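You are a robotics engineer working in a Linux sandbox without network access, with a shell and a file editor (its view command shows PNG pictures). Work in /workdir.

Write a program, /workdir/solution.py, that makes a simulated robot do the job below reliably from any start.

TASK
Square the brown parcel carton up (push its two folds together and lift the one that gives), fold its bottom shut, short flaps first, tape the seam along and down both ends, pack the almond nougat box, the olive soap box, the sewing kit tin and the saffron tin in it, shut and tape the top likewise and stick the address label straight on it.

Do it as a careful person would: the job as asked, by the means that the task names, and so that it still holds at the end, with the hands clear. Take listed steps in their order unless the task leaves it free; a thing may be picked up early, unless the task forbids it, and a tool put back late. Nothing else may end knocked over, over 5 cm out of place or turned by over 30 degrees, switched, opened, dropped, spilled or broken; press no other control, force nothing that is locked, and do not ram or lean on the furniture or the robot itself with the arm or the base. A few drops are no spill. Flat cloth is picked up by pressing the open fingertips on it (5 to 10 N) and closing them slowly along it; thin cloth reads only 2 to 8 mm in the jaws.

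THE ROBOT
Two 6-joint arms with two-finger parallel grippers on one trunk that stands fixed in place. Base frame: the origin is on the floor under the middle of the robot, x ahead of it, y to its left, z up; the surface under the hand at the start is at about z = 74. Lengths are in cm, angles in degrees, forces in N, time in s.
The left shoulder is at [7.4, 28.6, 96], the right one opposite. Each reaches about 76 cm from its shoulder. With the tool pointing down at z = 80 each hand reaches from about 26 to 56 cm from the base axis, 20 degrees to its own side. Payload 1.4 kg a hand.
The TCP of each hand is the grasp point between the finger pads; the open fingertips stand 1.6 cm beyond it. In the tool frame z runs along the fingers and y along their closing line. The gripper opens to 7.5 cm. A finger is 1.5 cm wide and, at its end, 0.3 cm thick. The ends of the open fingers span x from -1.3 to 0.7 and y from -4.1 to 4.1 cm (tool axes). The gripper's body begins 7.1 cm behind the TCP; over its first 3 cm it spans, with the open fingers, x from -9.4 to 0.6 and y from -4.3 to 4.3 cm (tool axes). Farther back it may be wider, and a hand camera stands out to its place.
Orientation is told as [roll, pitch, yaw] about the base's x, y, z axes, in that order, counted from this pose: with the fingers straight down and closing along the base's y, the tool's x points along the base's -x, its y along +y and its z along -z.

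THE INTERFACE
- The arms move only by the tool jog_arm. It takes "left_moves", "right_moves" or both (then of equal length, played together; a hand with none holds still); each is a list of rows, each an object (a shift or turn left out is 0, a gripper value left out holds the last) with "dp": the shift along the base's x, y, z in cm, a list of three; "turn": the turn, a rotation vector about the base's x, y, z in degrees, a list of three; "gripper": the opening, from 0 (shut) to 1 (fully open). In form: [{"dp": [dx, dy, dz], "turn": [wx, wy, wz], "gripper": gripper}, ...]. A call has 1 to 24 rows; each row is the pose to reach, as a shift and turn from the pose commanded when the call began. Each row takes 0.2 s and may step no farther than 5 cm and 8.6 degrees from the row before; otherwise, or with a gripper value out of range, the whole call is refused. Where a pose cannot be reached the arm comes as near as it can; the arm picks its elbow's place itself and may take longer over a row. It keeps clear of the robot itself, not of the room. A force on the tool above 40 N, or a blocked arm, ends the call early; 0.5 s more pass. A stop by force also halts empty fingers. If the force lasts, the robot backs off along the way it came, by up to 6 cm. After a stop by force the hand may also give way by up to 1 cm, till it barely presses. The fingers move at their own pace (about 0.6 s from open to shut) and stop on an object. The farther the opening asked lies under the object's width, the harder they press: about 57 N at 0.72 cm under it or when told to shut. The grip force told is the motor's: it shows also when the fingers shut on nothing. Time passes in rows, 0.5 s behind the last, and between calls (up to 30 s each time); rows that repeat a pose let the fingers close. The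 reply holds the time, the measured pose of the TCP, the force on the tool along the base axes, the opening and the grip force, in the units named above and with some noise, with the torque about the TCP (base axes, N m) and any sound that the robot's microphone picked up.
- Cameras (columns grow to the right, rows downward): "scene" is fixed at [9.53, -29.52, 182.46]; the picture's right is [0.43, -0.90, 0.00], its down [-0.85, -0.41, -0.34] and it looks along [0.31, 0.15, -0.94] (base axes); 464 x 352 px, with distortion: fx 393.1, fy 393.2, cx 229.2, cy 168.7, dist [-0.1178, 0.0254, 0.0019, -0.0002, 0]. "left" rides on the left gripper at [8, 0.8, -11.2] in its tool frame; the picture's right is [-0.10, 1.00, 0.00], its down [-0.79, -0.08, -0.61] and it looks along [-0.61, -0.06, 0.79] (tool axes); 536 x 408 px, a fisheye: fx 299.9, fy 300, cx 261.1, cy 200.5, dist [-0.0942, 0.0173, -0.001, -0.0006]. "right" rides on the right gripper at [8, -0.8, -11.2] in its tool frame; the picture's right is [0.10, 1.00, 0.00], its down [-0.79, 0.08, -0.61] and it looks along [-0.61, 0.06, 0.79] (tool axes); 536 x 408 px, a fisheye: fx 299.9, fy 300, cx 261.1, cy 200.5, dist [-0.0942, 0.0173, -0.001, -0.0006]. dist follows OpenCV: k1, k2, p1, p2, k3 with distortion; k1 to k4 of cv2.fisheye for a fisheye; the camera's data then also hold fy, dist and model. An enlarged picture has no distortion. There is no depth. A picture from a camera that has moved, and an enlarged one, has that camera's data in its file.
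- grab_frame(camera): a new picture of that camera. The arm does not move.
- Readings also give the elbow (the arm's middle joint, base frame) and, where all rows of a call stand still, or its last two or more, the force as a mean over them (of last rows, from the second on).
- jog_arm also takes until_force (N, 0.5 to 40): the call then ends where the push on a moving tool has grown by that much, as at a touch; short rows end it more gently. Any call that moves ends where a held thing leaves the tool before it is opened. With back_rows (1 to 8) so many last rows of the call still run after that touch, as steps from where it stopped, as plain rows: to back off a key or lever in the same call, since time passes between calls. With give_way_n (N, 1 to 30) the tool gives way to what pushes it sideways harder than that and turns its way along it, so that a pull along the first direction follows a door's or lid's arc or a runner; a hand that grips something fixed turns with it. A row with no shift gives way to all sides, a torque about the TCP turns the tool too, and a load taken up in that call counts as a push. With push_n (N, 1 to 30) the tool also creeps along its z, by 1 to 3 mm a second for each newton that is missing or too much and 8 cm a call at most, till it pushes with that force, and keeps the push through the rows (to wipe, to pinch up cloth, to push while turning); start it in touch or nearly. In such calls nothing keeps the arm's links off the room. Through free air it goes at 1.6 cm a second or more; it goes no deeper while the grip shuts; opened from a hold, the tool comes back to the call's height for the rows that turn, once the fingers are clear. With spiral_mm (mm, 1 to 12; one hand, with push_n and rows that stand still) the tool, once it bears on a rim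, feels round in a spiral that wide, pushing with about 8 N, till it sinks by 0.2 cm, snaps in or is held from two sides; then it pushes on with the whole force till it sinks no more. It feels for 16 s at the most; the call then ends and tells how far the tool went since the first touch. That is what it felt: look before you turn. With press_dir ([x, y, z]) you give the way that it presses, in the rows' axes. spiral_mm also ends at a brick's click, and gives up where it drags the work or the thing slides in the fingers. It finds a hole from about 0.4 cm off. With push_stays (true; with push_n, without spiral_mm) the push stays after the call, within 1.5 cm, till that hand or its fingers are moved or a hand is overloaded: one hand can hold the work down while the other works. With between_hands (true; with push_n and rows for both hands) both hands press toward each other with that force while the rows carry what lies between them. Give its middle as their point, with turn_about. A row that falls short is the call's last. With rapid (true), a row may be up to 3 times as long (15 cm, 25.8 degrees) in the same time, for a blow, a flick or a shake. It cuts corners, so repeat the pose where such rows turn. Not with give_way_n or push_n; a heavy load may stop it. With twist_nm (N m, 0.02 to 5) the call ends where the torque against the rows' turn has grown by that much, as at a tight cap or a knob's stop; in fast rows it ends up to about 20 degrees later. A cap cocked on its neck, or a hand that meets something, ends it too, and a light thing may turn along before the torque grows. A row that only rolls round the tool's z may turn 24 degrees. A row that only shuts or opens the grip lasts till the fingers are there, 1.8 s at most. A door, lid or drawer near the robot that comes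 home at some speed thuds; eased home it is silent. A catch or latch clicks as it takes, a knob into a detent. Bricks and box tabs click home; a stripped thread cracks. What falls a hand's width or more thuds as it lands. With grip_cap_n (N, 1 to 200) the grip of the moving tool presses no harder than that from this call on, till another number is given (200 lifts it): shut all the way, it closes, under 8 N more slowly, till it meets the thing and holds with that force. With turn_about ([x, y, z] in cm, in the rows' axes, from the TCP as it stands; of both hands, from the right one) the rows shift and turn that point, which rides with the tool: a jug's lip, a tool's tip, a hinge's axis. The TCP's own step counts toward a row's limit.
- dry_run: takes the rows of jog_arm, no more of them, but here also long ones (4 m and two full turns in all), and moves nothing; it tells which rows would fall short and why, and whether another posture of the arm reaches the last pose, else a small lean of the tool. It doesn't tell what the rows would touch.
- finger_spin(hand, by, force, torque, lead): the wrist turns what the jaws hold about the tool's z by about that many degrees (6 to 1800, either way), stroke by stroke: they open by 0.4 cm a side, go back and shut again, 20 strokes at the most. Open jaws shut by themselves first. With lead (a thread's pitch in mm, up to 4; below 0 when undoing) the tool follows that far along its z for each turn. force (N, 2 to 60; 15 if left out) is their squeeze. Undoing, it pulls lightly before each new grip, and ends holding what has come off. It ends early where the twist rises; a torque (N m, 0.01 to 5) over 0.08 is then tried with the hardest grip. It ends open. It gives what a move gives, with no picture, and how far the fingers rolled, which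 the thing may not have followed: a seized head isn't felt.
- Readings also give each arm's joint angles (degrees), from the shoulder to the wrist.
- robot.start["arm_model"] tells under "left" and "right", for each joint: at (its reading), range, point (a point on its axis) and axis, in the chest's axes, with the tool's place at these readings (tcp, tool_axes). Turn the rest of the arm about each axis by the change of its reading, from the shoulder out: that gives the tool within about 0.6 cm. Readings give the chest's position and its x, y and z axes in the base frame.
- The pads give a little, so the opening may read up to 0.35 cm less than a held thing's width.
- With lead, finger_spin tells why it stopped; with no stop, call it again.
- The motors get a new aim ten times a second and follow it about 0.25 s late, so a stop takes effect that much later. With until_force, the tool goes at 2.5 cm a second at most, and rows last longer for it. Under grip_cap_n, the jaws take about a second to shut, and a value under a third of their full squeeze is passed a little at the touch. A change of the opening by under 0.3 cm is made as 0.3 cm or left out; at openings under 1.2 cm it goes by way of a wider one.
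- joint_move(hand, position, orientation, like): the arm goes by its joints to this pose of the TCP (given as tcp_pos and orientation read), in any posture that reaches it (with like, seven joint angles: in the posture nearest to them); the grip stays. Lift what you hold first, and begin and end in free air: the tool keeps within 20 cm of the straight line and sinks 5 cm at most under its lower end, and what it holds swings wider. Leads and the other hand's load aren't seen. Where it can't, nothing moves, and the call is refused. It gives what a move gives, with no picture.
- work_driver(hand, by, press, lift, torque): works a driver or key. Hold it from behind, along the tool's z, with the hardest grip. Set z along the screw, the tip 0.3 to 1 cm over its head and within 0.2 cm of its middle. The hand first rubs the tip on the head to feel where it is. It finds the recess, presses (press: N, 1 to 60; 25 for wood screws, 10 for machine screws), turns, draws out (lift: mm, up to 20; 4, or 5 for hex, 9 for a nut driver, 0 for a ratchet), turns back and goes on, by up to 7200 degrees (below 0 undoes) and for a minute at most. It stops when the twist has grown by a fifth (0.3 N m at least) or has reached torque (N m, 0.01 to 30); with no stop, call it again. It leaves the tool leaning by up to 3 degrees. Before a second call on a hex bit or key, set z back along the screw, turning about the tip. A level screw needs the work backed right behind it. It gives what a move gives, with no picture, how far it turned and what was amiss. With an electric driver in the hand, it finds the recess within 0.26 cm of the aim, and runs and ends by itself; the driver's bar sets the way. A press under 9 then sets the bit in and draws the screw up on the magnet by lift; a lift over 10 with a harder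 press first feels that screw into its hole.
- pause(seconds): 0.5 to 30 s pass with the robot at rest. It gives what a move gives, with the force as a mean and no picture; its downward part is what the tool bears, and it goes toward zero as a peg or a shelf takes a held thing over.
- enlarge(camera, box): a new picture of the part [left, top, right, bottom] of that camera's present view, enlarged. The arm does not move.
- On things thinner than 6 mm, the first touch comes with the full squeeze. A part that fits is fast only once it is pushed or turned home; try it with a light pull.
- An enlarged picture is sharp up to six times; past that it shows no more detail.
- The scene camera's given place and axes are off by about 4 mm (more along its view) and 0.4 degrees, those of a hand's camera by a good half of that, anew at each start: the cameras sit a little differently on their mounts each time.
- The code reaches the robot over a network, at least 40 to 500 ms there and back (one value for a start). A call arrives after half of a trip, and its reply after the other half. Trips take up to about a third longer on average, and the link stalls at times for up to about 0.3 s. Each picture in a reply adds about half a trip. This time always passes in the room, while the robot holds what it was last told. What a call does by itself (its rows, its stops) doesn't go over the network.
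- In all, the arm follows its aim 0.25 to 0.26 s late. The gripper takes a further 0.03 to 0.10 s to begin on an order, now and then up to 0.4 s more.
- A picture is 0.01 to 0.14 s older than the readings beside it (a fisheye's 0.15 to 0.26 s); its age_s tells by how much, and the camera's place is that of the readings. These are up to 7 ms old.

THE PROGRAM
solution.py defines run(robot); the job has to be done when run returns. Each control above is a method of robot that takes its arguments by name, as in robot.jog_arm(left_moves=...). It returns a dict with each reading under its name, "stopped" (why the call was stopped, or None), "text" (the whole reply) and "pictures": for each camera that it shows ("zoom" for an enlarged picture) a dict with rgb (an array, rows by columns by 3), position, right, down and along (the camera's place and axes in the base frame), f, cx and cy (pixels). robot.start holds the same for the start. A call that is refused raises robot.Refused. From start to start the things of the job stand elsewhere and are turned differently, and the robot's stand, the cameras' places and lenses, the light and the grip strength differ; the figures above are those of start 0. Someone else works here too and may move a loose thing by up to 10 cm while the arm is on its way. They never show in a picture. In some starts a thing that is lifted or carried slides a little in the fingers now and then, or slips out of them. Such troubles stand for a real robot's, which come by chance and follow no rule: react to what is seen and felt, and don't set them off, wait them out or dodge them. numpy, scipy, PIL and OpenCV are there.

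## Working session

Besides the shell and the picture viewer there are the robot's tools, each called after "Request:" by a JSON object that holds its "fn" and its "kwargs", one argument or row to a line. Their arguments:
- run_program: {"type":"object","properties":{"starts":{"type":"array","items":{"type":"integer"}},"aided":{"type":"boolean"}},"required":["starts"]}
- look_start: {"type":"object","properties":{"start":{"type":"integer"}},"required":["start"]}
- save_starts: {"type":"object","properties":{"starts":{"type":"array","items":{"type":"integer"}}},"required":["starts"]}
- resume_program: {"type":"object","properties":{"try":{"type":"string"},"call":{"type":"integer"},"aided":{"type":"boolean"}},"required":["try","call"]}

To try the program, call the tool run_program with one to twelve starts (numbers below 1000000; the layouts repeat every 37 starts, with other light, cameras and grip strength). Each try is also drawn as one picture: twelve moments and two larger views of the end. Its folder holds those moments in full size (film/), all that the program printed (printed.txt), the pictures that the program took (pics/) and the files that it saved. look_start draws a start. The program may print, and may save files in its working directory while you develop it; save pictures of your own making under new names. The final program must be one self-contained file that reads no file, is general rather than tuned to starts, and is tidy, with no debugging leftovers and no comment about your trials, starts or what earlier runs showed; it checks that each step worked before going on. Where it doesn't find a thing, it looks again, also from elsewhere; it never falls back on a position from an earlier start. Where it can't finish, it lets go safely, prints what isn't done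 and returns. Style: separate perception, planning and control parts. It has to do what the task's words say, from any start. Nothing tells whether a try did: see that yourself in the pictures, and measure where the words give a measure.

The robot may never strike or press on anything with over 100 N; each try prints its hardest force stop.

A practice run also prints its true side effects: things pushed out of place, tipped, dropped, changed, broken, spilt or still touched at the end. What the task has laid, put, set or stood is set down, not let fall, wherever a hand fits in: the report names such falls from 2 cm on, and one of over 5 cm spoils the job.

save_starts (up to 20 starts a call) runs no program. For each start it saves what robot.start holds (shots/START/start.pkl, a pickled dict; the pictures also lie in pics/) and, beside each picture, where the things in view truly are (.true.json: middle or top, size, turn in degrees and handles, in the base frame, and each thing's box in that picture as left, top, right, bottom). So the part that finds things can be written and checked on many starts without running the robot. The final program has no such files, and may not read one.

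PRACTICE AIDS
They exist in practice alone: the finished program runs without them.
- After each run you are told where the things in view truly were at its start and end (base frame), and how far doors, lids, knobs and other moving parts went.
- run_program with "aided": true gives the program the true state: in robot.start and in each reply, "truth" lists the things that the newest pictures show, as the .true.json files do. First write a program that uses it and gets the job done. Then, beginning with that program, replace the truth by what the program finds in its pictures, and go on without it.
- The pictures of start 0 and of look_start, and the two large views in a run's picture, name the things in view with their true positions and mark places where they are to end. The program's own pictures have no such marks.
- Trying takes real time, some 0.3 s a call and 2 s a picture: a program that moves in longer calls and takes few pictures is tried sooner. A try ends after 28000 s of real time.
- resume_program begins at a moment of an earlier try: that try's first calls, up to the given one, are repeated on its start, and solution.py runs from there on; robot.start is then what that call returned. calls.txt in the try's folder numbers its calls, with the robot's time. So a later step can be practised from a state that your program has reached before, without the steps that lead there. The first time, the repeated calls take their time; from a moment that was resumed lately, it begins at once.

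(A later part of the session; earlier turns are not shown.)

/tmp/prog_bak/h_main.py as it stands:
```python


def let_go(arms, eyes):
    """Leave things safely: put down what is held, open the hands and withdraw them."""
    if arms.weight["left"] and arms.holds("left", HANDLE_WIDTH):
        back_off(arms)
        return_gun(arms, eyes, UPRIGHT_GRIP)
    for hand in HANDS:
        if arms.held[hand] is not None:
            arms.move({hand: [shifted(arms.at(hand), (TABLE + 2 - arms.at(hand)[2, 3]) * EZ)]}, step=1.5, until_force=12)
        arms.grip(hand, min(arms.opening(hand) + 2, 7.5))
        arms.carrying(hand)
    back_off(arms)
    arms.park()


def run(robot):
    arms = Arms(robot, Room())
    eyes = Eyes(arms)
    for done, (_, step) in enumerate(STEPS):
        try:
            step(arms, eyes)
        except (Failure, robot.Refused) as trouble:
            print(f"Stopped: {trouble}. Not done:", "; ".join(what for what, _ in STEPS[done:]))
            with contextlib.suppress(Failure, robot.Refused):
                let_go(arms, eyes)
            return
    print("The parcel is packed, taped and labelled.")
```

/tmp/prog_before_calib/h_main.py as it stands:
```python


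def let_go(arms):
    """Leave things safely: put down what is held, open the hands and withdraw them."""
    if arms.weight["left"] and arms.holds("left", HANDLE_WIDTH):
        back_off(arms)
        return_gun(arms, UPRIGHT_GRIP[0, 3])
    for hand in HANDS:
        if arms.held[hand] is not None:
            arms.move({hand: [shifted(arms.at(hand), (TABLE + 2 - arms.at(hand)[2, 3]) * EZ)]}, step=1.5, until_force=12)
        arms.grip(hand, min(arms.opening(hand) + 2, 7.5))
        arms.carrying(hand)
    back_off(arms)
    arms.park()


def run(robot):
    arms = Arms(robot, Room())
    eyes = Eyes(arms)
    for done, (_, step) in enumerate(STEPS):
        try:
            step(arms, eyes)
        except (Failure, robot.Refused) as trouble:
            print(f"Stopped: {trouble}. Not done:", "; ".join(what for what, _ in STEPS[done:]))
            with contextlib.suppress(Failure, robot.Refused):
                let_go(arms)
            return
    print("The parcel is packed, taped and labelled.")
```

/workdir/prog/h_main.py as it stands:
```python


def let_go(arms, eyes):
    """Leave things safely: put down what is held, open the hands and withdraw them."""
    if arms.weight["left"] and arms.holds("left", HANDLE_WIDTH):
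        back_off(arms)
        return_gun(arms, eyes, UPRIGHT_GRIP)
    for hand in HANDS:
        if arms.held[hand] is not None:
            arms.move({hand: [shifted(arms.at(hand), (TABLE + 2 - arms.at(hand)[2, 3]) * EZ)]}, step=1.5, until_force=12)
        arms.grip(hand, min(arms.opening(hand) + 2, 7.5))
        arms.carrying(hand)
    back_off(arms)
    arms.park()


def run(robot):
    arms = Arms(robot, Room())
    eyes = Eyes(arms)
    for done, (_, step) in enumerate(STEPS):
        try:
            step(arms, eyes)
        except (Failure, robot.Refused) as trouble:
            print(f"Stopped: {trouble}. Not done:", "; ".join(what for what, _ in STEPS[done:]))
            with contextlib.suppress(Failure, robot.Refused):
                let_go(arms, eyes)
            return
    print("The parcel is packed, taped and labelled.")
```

```bash
cd /workdir; sed -n '/^JOINT_LOW/,+3p;/^ARM_FOOT/p;/^def down/,/^def /p' prog/a_geom.py; sed -n '/^class Plan/,/^def find_bounds/p' prog/c_see.py | head -260
```

```text
def down(yaw=0.0, lean=0.0, side=0.0):
    """Fingers down at this yaw; lean swings them away from the camera's side, side to the left."""
    return rot(EZ, yaw) @ rot(EX, side) @ rot(EY, -lean) @ TOOL_DOWN


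def yaw_of(v):
ARM_FOOT = {"left": vec(6, 30, 96), "right": vec(6, -30, 96)}
JOINT_LOW = vec(-148, -88, 2, -88, 2, -118)
JOINT_HIGH = vec(173, 118, 167, 88, 178, 118)
SHOULDER_OUT, UPPER_ARM, FOREARM, WRIST_LINK = 2.0, 26.4, (24.5, 6.0), 7.4
WRIST_TO_TCP = vec(4.4, 0.0, 16.63)
class Plan:
    """A picture redrawn as a map of a plane, and read as colours and edges. Hidden parts count for nothing.

    The map reaches so far to each side of the frame's origin; its rows run along x, its columns along y."""

    def __init__(self, camera, frame, half, cell):
        self.into, self.cell, self.low = inv(frame), cell, -np.broadcast_to(half, 2)
        self.eye = camera.T[:3, 3]
        grid = np.meshgrid(*(np.arange(low, -low, cell) for low in self.low), [0], indexing="ij")
        self.points = apply(frame, np.concatenate(grid, -1))
        uv = camera.project(self.points).astype(np.float32)
        pixels = np.linalg.norm(np.diff(camera.project(apply(frame, cell * np.array([EX, 0 * EX, EY]))), axis=0), axis=1).min()
        source = cv2.GaussianBlur(camera.rgb.astype(np.float32), (0, 0), np.clip(0.4 * pixels, 0.6, 3))
        rgb = cv2.remap(source, uv, None, cv2.INTER_LINEAR, borderMode=cv2.BORDER_REPLICATE)
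        self.seen = cv2.remap(1 - camera.hidden, uv, None, cv2.INTER_NEAREST) > 0
        self.light = rgb.mean(axis=-1)
        self.tints = tints = tint(rgb) - camera.grey
        self.sure = (self.seen * np.clip((self.light - 8) / 18, 0, 1)).astype(np.float32)
        nearness = np.float32([-40 * np.min([((tints - shade) ** 2).sum(axis=-1) for shade in shades], axis=0)
                               for shades in PALETTE.values()])
        shares = np.exp(nearness - nearness.max(axis=0))
        self.colours = dict(zip(PALETTE, shares / shares.sum(axis=0)))
        layers = np.dstack([np.log(self.light + 12), tints * self.sure[..., None]])
        self.edges = [((np.tanh(np.linalg.norm(np.diff(layers, axis=axis), axis=-1) / 0.07) - 0.35) * seen).astype(np.float32)
                      for axis, seen in enumerate((self.seen[1:], self.seen[:, 1:]))]

    def evidence(self, **worth):
        """For each cell, how well it suits a thing to which colours are worth so much; others are worth -1."""
        return self.sure * sum(worth.get(name, -1.0) * share for name, share in self.colours.items())

    def cells(self, points):
        eye = apply(self.into, self.eye)
        rays = apply(self.into, points) - eye
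        return (eye[:2] + rays[..., :2] / np.maximum(-rays[..., 2:] / eye[2], 0.05) - self.low) / self.cell

    def draw(self, parts, layers=0):
        """A map of the numbers, from 1 on, of these convex parts. Within a layer, nearer and higher ones lie on top."""
        drawn, middles = np.zeros(self.light.shape, np.uint8), parts.mean(axis=1)
        corners = np.round(16 * self.cells(parts)[..., ::-1]).astype(np.int32)
        for k in np.argsort(100 * layers + (self.into[2, 2] > 0.999) * middles[:, 2] - np.linalg.norm(middles - self.eye, axis=1)):
            cv2.fillConvexPoly(drawn, cv2.convexHull(corners[k]), int(k) + 1, shift=4)
        return drawn

    def score(self, parts, evidence, sharpness, layers=0):
        """The evidence (square cm) that these parts cover, and so much more for each cm of edge that they meet."""
        drawn = self.draw(parts, layers)
        area = sum(cv2.sumElems(cv2.copyTo(each, (drawn == k + 1 if len(evidence) > 1 else drawn > 0).view(np.uint8)))[0]
                   for k, each in enumerate(evidence)) * self.cell ** 2
        borders = (drawn[1:] != drawn[:-1], drawn[:, 1:] != drawn[:, :-1]) if sharpness else ()
        return area + sharpness * self.cell * sum(float(edges[border].sum()) for edges, border in zip(self.edges, borders))

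    def best_shift(self, parts, evidence, cost):
        """The shift of these parts that best sets evidence off from its surroundings, at this cost a cm, and its score."""
        inside, rim = (self.draw(parts) > 0).astype(np.uint8), max(2, round(1.2 / self.cell))
        around = cv2.dilate(inside, np.ones((3, 3)), iterations=rim)
        left, top, width, height = cv2.boundingRect(around)
        if not width:
            return np.zeros(2), -np.inf
        stamp = (1.6 * inside - 0.6 * around)[top:top + height, left:left + width] * self.cell ** 2
        scores = cv2.filter2D(evidence - 0.5 * ~self.seen + 0.5, -1, stamp, anchor=(width // 2, height // 2),
                              borderType=cv2.BORDER_CONSTANT)
        shifts = (self.points - self.points[top + height // 2, left + width // 2])[..., :2]
        scores = scores - cost * np.linalg.norm(shifts, axis=-1)
        best = np.unravel_index(np.argmax(scores), scores.shape)
        return shifts[best], scores[best]

    def match(self, parts, evidence, layers=0, first=None):
        """How much of these parts, or of the first few, is in sight, and how well that much stands out (1: fully)."""
        drawn = self.draw(parts, layers)
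        inside = ((drawn > 0) & (drawn <= (first or len(parts)))).astype(np.uint8)
        rim = cv2.dilate(inside, np.ones((3, 3)), iterations=round(1.2 / self.cell)) - inside
        inner, outer = (np.vdot(evidence, mask) / max(np.vdot(self.sure, mask), 1) for mask in (inside, rim))
        return np.vdot(self.sure, inside) / max(inside.sum(), 1), (inner - outer) / 2


def climb(score, values, steps, rounds):
    """The values near these that score best. The steps, tried singly and in pairs, are halved in each round."""
    values, best = vec(*values), score(vec(*values))
    single = [move for move in np.diag(vec(*steps)) if move.any()]
    pairs = [a + sign * b for a, b in itertools.combinations(single[:4], 2) for sign in (1, -1)]
    for scale in 0.5 ** np.arange(rounds):
        for sweep in range(8):
            before = best
            for move, sign in itertools.product(single + pairs, (scale, -scale)):
                while (trial := score(values + sign * move)) > best:
                    values, best = values + sign * move, trial
            if best == before:
                break
    return values


def home_in(score, spreads, rounds=16, count=90):
    """The values that score best, found by drawing ever closer swarms of them, at first this widely around zero."""
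    dice, middle, root = np.random.default_rng(0), np.zeros(len(spreads)), np.diag(spreads)
    for _ in range(rounds):
        swarm = middle + dice.standard_normal((count, len(middle))) @ root.T
        best = swarm[np.argsort([-score(values) for values in swarm])[:count // 6]]
        root = np.linalg.cholesky(0.35 * root @ root.T + 0.65 * (best - middle).T @ (best - middle) / len(best))
        middle = best.mean(axis=0)
    return middle


def locate(plan, shape, values, turns, evidence, cost):
    """The values (x, y, yaw, ...) anywhere on a level map at which a shape stands out best."""
    found = []
    for turn in turns:
        turned = values + np.eye(len(values))[2] * turn
        shift, score = plan.best_shift(shape(turned), evidence, cost)
        turned[:2] += shift
        found.append((score - cost * abs(turn) / 8, turned))
    return max(found, key=lambda each: each[0])[1]


def plan_around(camera, parts, z, cell, spare=3.0):
    """A level map at height z that just holds these parts."""
    points = camera.T[:3, 3] + (rays := parts.reshape(-1, 3) - camera.T[:3, 3]) * (z - camera.T[2, 3]) / np.minimum(rays[:, 2:], -1)
    low, high = points[:, :2].min(axis=0), points[:, :2].max(axis=0)
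    return Plan(camera, pose((*(low + high) / 2, z)), np.minimum((high - low) / 2 + spare, 45), cell)


# --------------------------------------------------------------------------------------
# Things on the table
# --------------------------------------------------------------------------------------

CORNERS = np.array([(-1.0, -1), (-1, 1), (1, 1), (1, -1)])


def rectangle(width, length, z=0.0):
    return np.column_stack([CORNERS * (width / 2, length / 2), np.full(4, z)])


def box_faces(width, length, height):
    top, bottom = rectangle(width, length, height / 2), rectangle(width, length, -height / 2)
    return np.array([top] + [(top[k - 1], top[k], bottom[k], bottom[k - 1]) for k in range(4)])


def prism(outline, low, high):
    return np.resize([(x, y, z) for x, y, *_ in outline for z in (low, high)], (48, 3))


def disc(middle, radius):
    return [middle + radius * heading(angle) for angle in range(0, 360, 15)]


GUN_PARTS = np.array([prism(HANDLE + rectangle(12.8, HANDLE_WIDTH), -1.5, 1.5), prism(disc(ROLL, 5.4), -2.4, 2.4)])
CARD_COLOURS = dict(card=1.0, orange=0.0, yellow=0.7, grey=-0.6)

# A thing's parts, the height of its middle, what the colours are worth to it, its farthest turn and its least contrast
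Look = collections.namedtuple("Look", "parts height colours turn contrast")
LOOKS = {"flat": Look(rectangle(WALL + 2 * FLAP, FLAT, 0.6)[None], 0.0, CARD_COLOURS, 48, 0.5),
         "gun": Look(GUN_PARTS, GUN_HEIGHT / 2, dict(red=1.5, orange=1.0, yellow=0.0, card=-0.5), 48, 0.55),
         "handle": Look(GUN_PARTS[:1], GUN_HEIGHT / 2, dict(red=1.0), 48, 0.5),
         "label": Look(rectangle(*LABEL)[None], FEEDER_HEIGHT, dict(grey=1.0, blue=0.0), 48, 0.15),
         "stuck": Look(rectangle(*LABEL)[None], 2 * TOP, dict(grey=1.0, blue=0.5), 180, 0.45),
         **{name: Look(box_faces(*GOODS[name]), GOODS[name][2] / 2, {"grey": 0.1, "card": -0.5, "orange": -0.5, colour: 1.5}, 180, 0.3)
            for name, colour in ((NOUGAT, "yellow"), (SOAP, "green"), (SEWING, "blue"), (SAFFRON, "red"))}}


def thing_evidence(plan, name):
    """The label is white on a dark feeder, and the goods are printed in bright colours."""
    evidence = plan.evidence(**LOOKS[name].colours)
    if name not in (*GOODS, "label"):
        return evidence
    bare = plan.seen & (plan.colours["table"] > 0.7)
    bright = np.log((plan.light + 1) / (np.percentile(plan.light[bare], 35) if bare.sum() > 30 else 80))
    if name == "label":
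        return plan.seen * np.minimum(evidence + 1 - plan.sure, np.clip(4 * bright, -1, 1)).astype(np.float32)
    return (evidence * np.where(evidence > 0, np.clip(2.5 * bright + 1.6, 0, 1), 1)).astype(np.float32)


def seek_thing(camera, name, near, reach, cost=0.0):
    """The likeliest pose of a thing within this reach (along x, along y) of a pose."""
    parts, height, _, turned, _ = LOOKS[name]
    plan = Plan(camera, pose((*near[:2, 3], TABLE + max(height, 0.6))), vec(*reach) + np.abs(parts).max(), 0.6 if name == "flat" else 0.3)
    yaw = yaw_of(near[:3, 0])
    turns = [turn for turn in range(-90, 91, 6) if abs(wrap(yaw + turn)) <= turned]
    x, y, yaw = locate(plan, lambda v: apply(level(*v[:2], TABLE + height, v[2]), parts), vec(*near[:2, 3], yaw), turns,
                       thing_evidence(plan, name), cost)
    return level(x, y, TABLE + height, yaw)


def fit_thing(camera, name, near, focus=None):
    """The exact pose of a thing that lies near this one, the share of it in sight, and how well that stands out.

    With a focus, a point of the thing, only the part around that point counts."""
    parts, pivot = apply(near, LOOKS[name].parts), near[:3, 3] if focus is None else apply(near, focus)
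    top, cell = parts[..., 2].max(), 0.16 if name in ("flat", "gun") else 0.08
    plan = plan_around(camera, parts, top, cell) if focus is None else Plan(camera, pose((*pivot[:2], top)), 6, 0.08)
    evidence = thing_evidence(plan, name)

    def motion(values):
        return shifted(turn_about(pivot, EZ, values[2]), (*values[:2], 0))

    moved = motion(climb(lambda values: plan.score(apply(motion(values), parts), [evidence], 0.25), (0, 0, 0), (0.6, 0.6, 3), 4))
    return moved @ near, *plan.match(apply(moved, parts), evidence)


def lightness(camera, name, T):
    """How light a good's top is against the table around it."""
    width, length, height = GOODS[name]
    plan = Plan(camera, T @ pose((0, 0, height / 2)), (width / 2 + 3, length / 2 + 3), 0.2)
    top = plan.seen & (plan.draw(apply(T, [rectangle(width - 1, length - 1, height / 2)])) > 0)
    bare = plan.seen & (plan.colours["table"] > 0.7)
    return np.median(plan.light[top]) / (np.median(plan.light[bare]) + 1) if top.any() and bare.any() else 1.0


def spot_thing(camera, name, near, reach, cost=0.0, doubt=0.0):
    """The pose of a thing, if the camera shows it well within this reach of a pose. It is turned no farther than need be.

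    Away from that pose it has to stand out better, by doubt."""
    T, share, contrast = fit_thing(camera, name, seek_thing(camera, name, near, reach, cost))
    T = T @ level(0, 0, 0, 180 * (name in GOODS and T[:3, 0] @ near[:3, 0] < 0))
    least = LOOKS[name].contrast + doubt * np.greater(apart(near, T), (2, 10)).any()
    return None if share < 0.45 or contrast < least or (name == SEWING and lightness(camera, name, T) < 0.72) else T


def find_clutter(camera, known):
    """Blocks for the small things that stand among the goods, other than these known parts."""
    plans = [Plan(camera, pose((46, -48, TABLE + z)), (28, 22), 0.3) for z in (0.3, 3.4)]
    taken = np.all([plan.seen & (plan.colours["table"] < 0.4) & ~ndimage.binary_dilation(plan.draw(known) > 0, iterations=2)
                    for plan in plans], axis=0)
    numbers, count = ndimage.label(ndimage.binary_opening(taken, np.ones((3, 3))))
    outlines = [cv2.minAreaRect(plans[0].points[numbers == k + 1][:, :2].astype(np.float32)) for k in range(count)]
    return [block(level(*middle, TABLE + 2.8, yaw), (*size, 5.6)) for middle, size, yaw in outlines if 4 < np.prod(size) < 90]


def steepest(plan, axis, width):
    """The point along an axis of a map beyond which it is most greener than before, over this width."""
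    greenness = np.clip(plan.tints @ unit(PALETTE["table"][0]), 0, 0.2)
    counts = plan.sure * (plan.colours["table"] + plan.colours["grey"])
    window = np.ones(round(width / plan.cell))
    means = (np.convolve((greenness * counts).sum(axis=1 - axis), window, "valid") + 0.1 * len(window)) \
        / (np.convolve(counts.sum(axis=1 - axis), window, "valid") + len(window))
    return np.moveaxis(plan.points, axis, 0)[np.argmax(means[len(window):] - means[:-len(window)]) + len(window), 0]


def find_bounds(camera, beside):
```

```bash
cd /workdir; wc -l prog/*.py; ls tools; grep -n "^def \|^class " prog/g_job.py prog/h_main.py
```

```text
   219 prog/a_geom.py
   134 prog/b_things.py
   549 prog/c_see.py
   192 prog/d_plan.py
   541 prog/d_strokes.py
   173 prog/e_control.py
   263 prog/f_eyes.py
   685 prog/g_job.py
    28 prog/h_main.py
  2784 total
dv.py
ed.py
fake.py
keep.sh
lg.py
lib.py
m.py
mklayouts.py
res.py
rl.py
sm.py
tr.py
prog/g_job.py:11:def pop(arms, eyes, place, firmness):
prog/g_job.py:49:def press_over(arms, left, first, seconds):
prog/g_job.py:57:def square_up(arms, eyes):
prog/g_job.py:94:def carry(arms, place):
prog/g_job.py:117:def stand_at(arms, eyes, place, leeway=1.0):
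prog/g_job.py:128:def swing_over(arms, aside):
prog/g_job.py:148:def lay_down(arms, eyes):
prog/g_job.py:157:def slide(arms, eyes, place):
prog/g_job.py:169:def settle(arms, eyes, leeway):
prog/g_job.py:181:def slide_round(arms, eyes, yaw, leeway):
prog/g_job.py:199:class Folding:
prog/g_job.py:241:def fold_long_flaps(arms, eyes):
prog/g_job.py:253:def twist_in(arms, eyes, hand, side, last):
prog/g_job.py:277:def start_short_flaps(arms, eyes):
prog/g_job.py:288:def fold_bottom(arms, eyes):
prog/g_job.py:306:def fold_top(arms, eyes):
prog/g_job.py:330:def hover(arms, eyes, hand, name, plan):
prog/g_job.py:347:def pick(arms, eyes, hand, name, plan, width, force):
prog/g_job.py:365:def make_room(arms, eyes):
prog/g_job.py:380:def take_gun(arms, eyes):
prog/g_job.py:409:def return_gun(arms, eyes, grip):
prog/g_job.py:441:class Taping:
prog/g_job.py:552:def tape_seam(arms, eyes):
prog/g_job.py:575:def back_off(arms):
prog/g_job.py:586:def turn_over(arms, eyes):
prog/g_job.py:593:def pack(arms, eyes, name):
prog/g_job.py:619:def aim_label(arms, eyes, place, hold):
prog/g_job.py:626:def take_label(arms, eyes):
prog/g_job.py:649:def lay_label(arms, place, aim, hold, force):
prog/g_job.py:663:def stick_label(arms, eyes):
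prog/h_main.py:3:def let_go(arms, eyes):
prog/h_main.py:17:def run(robot):
```

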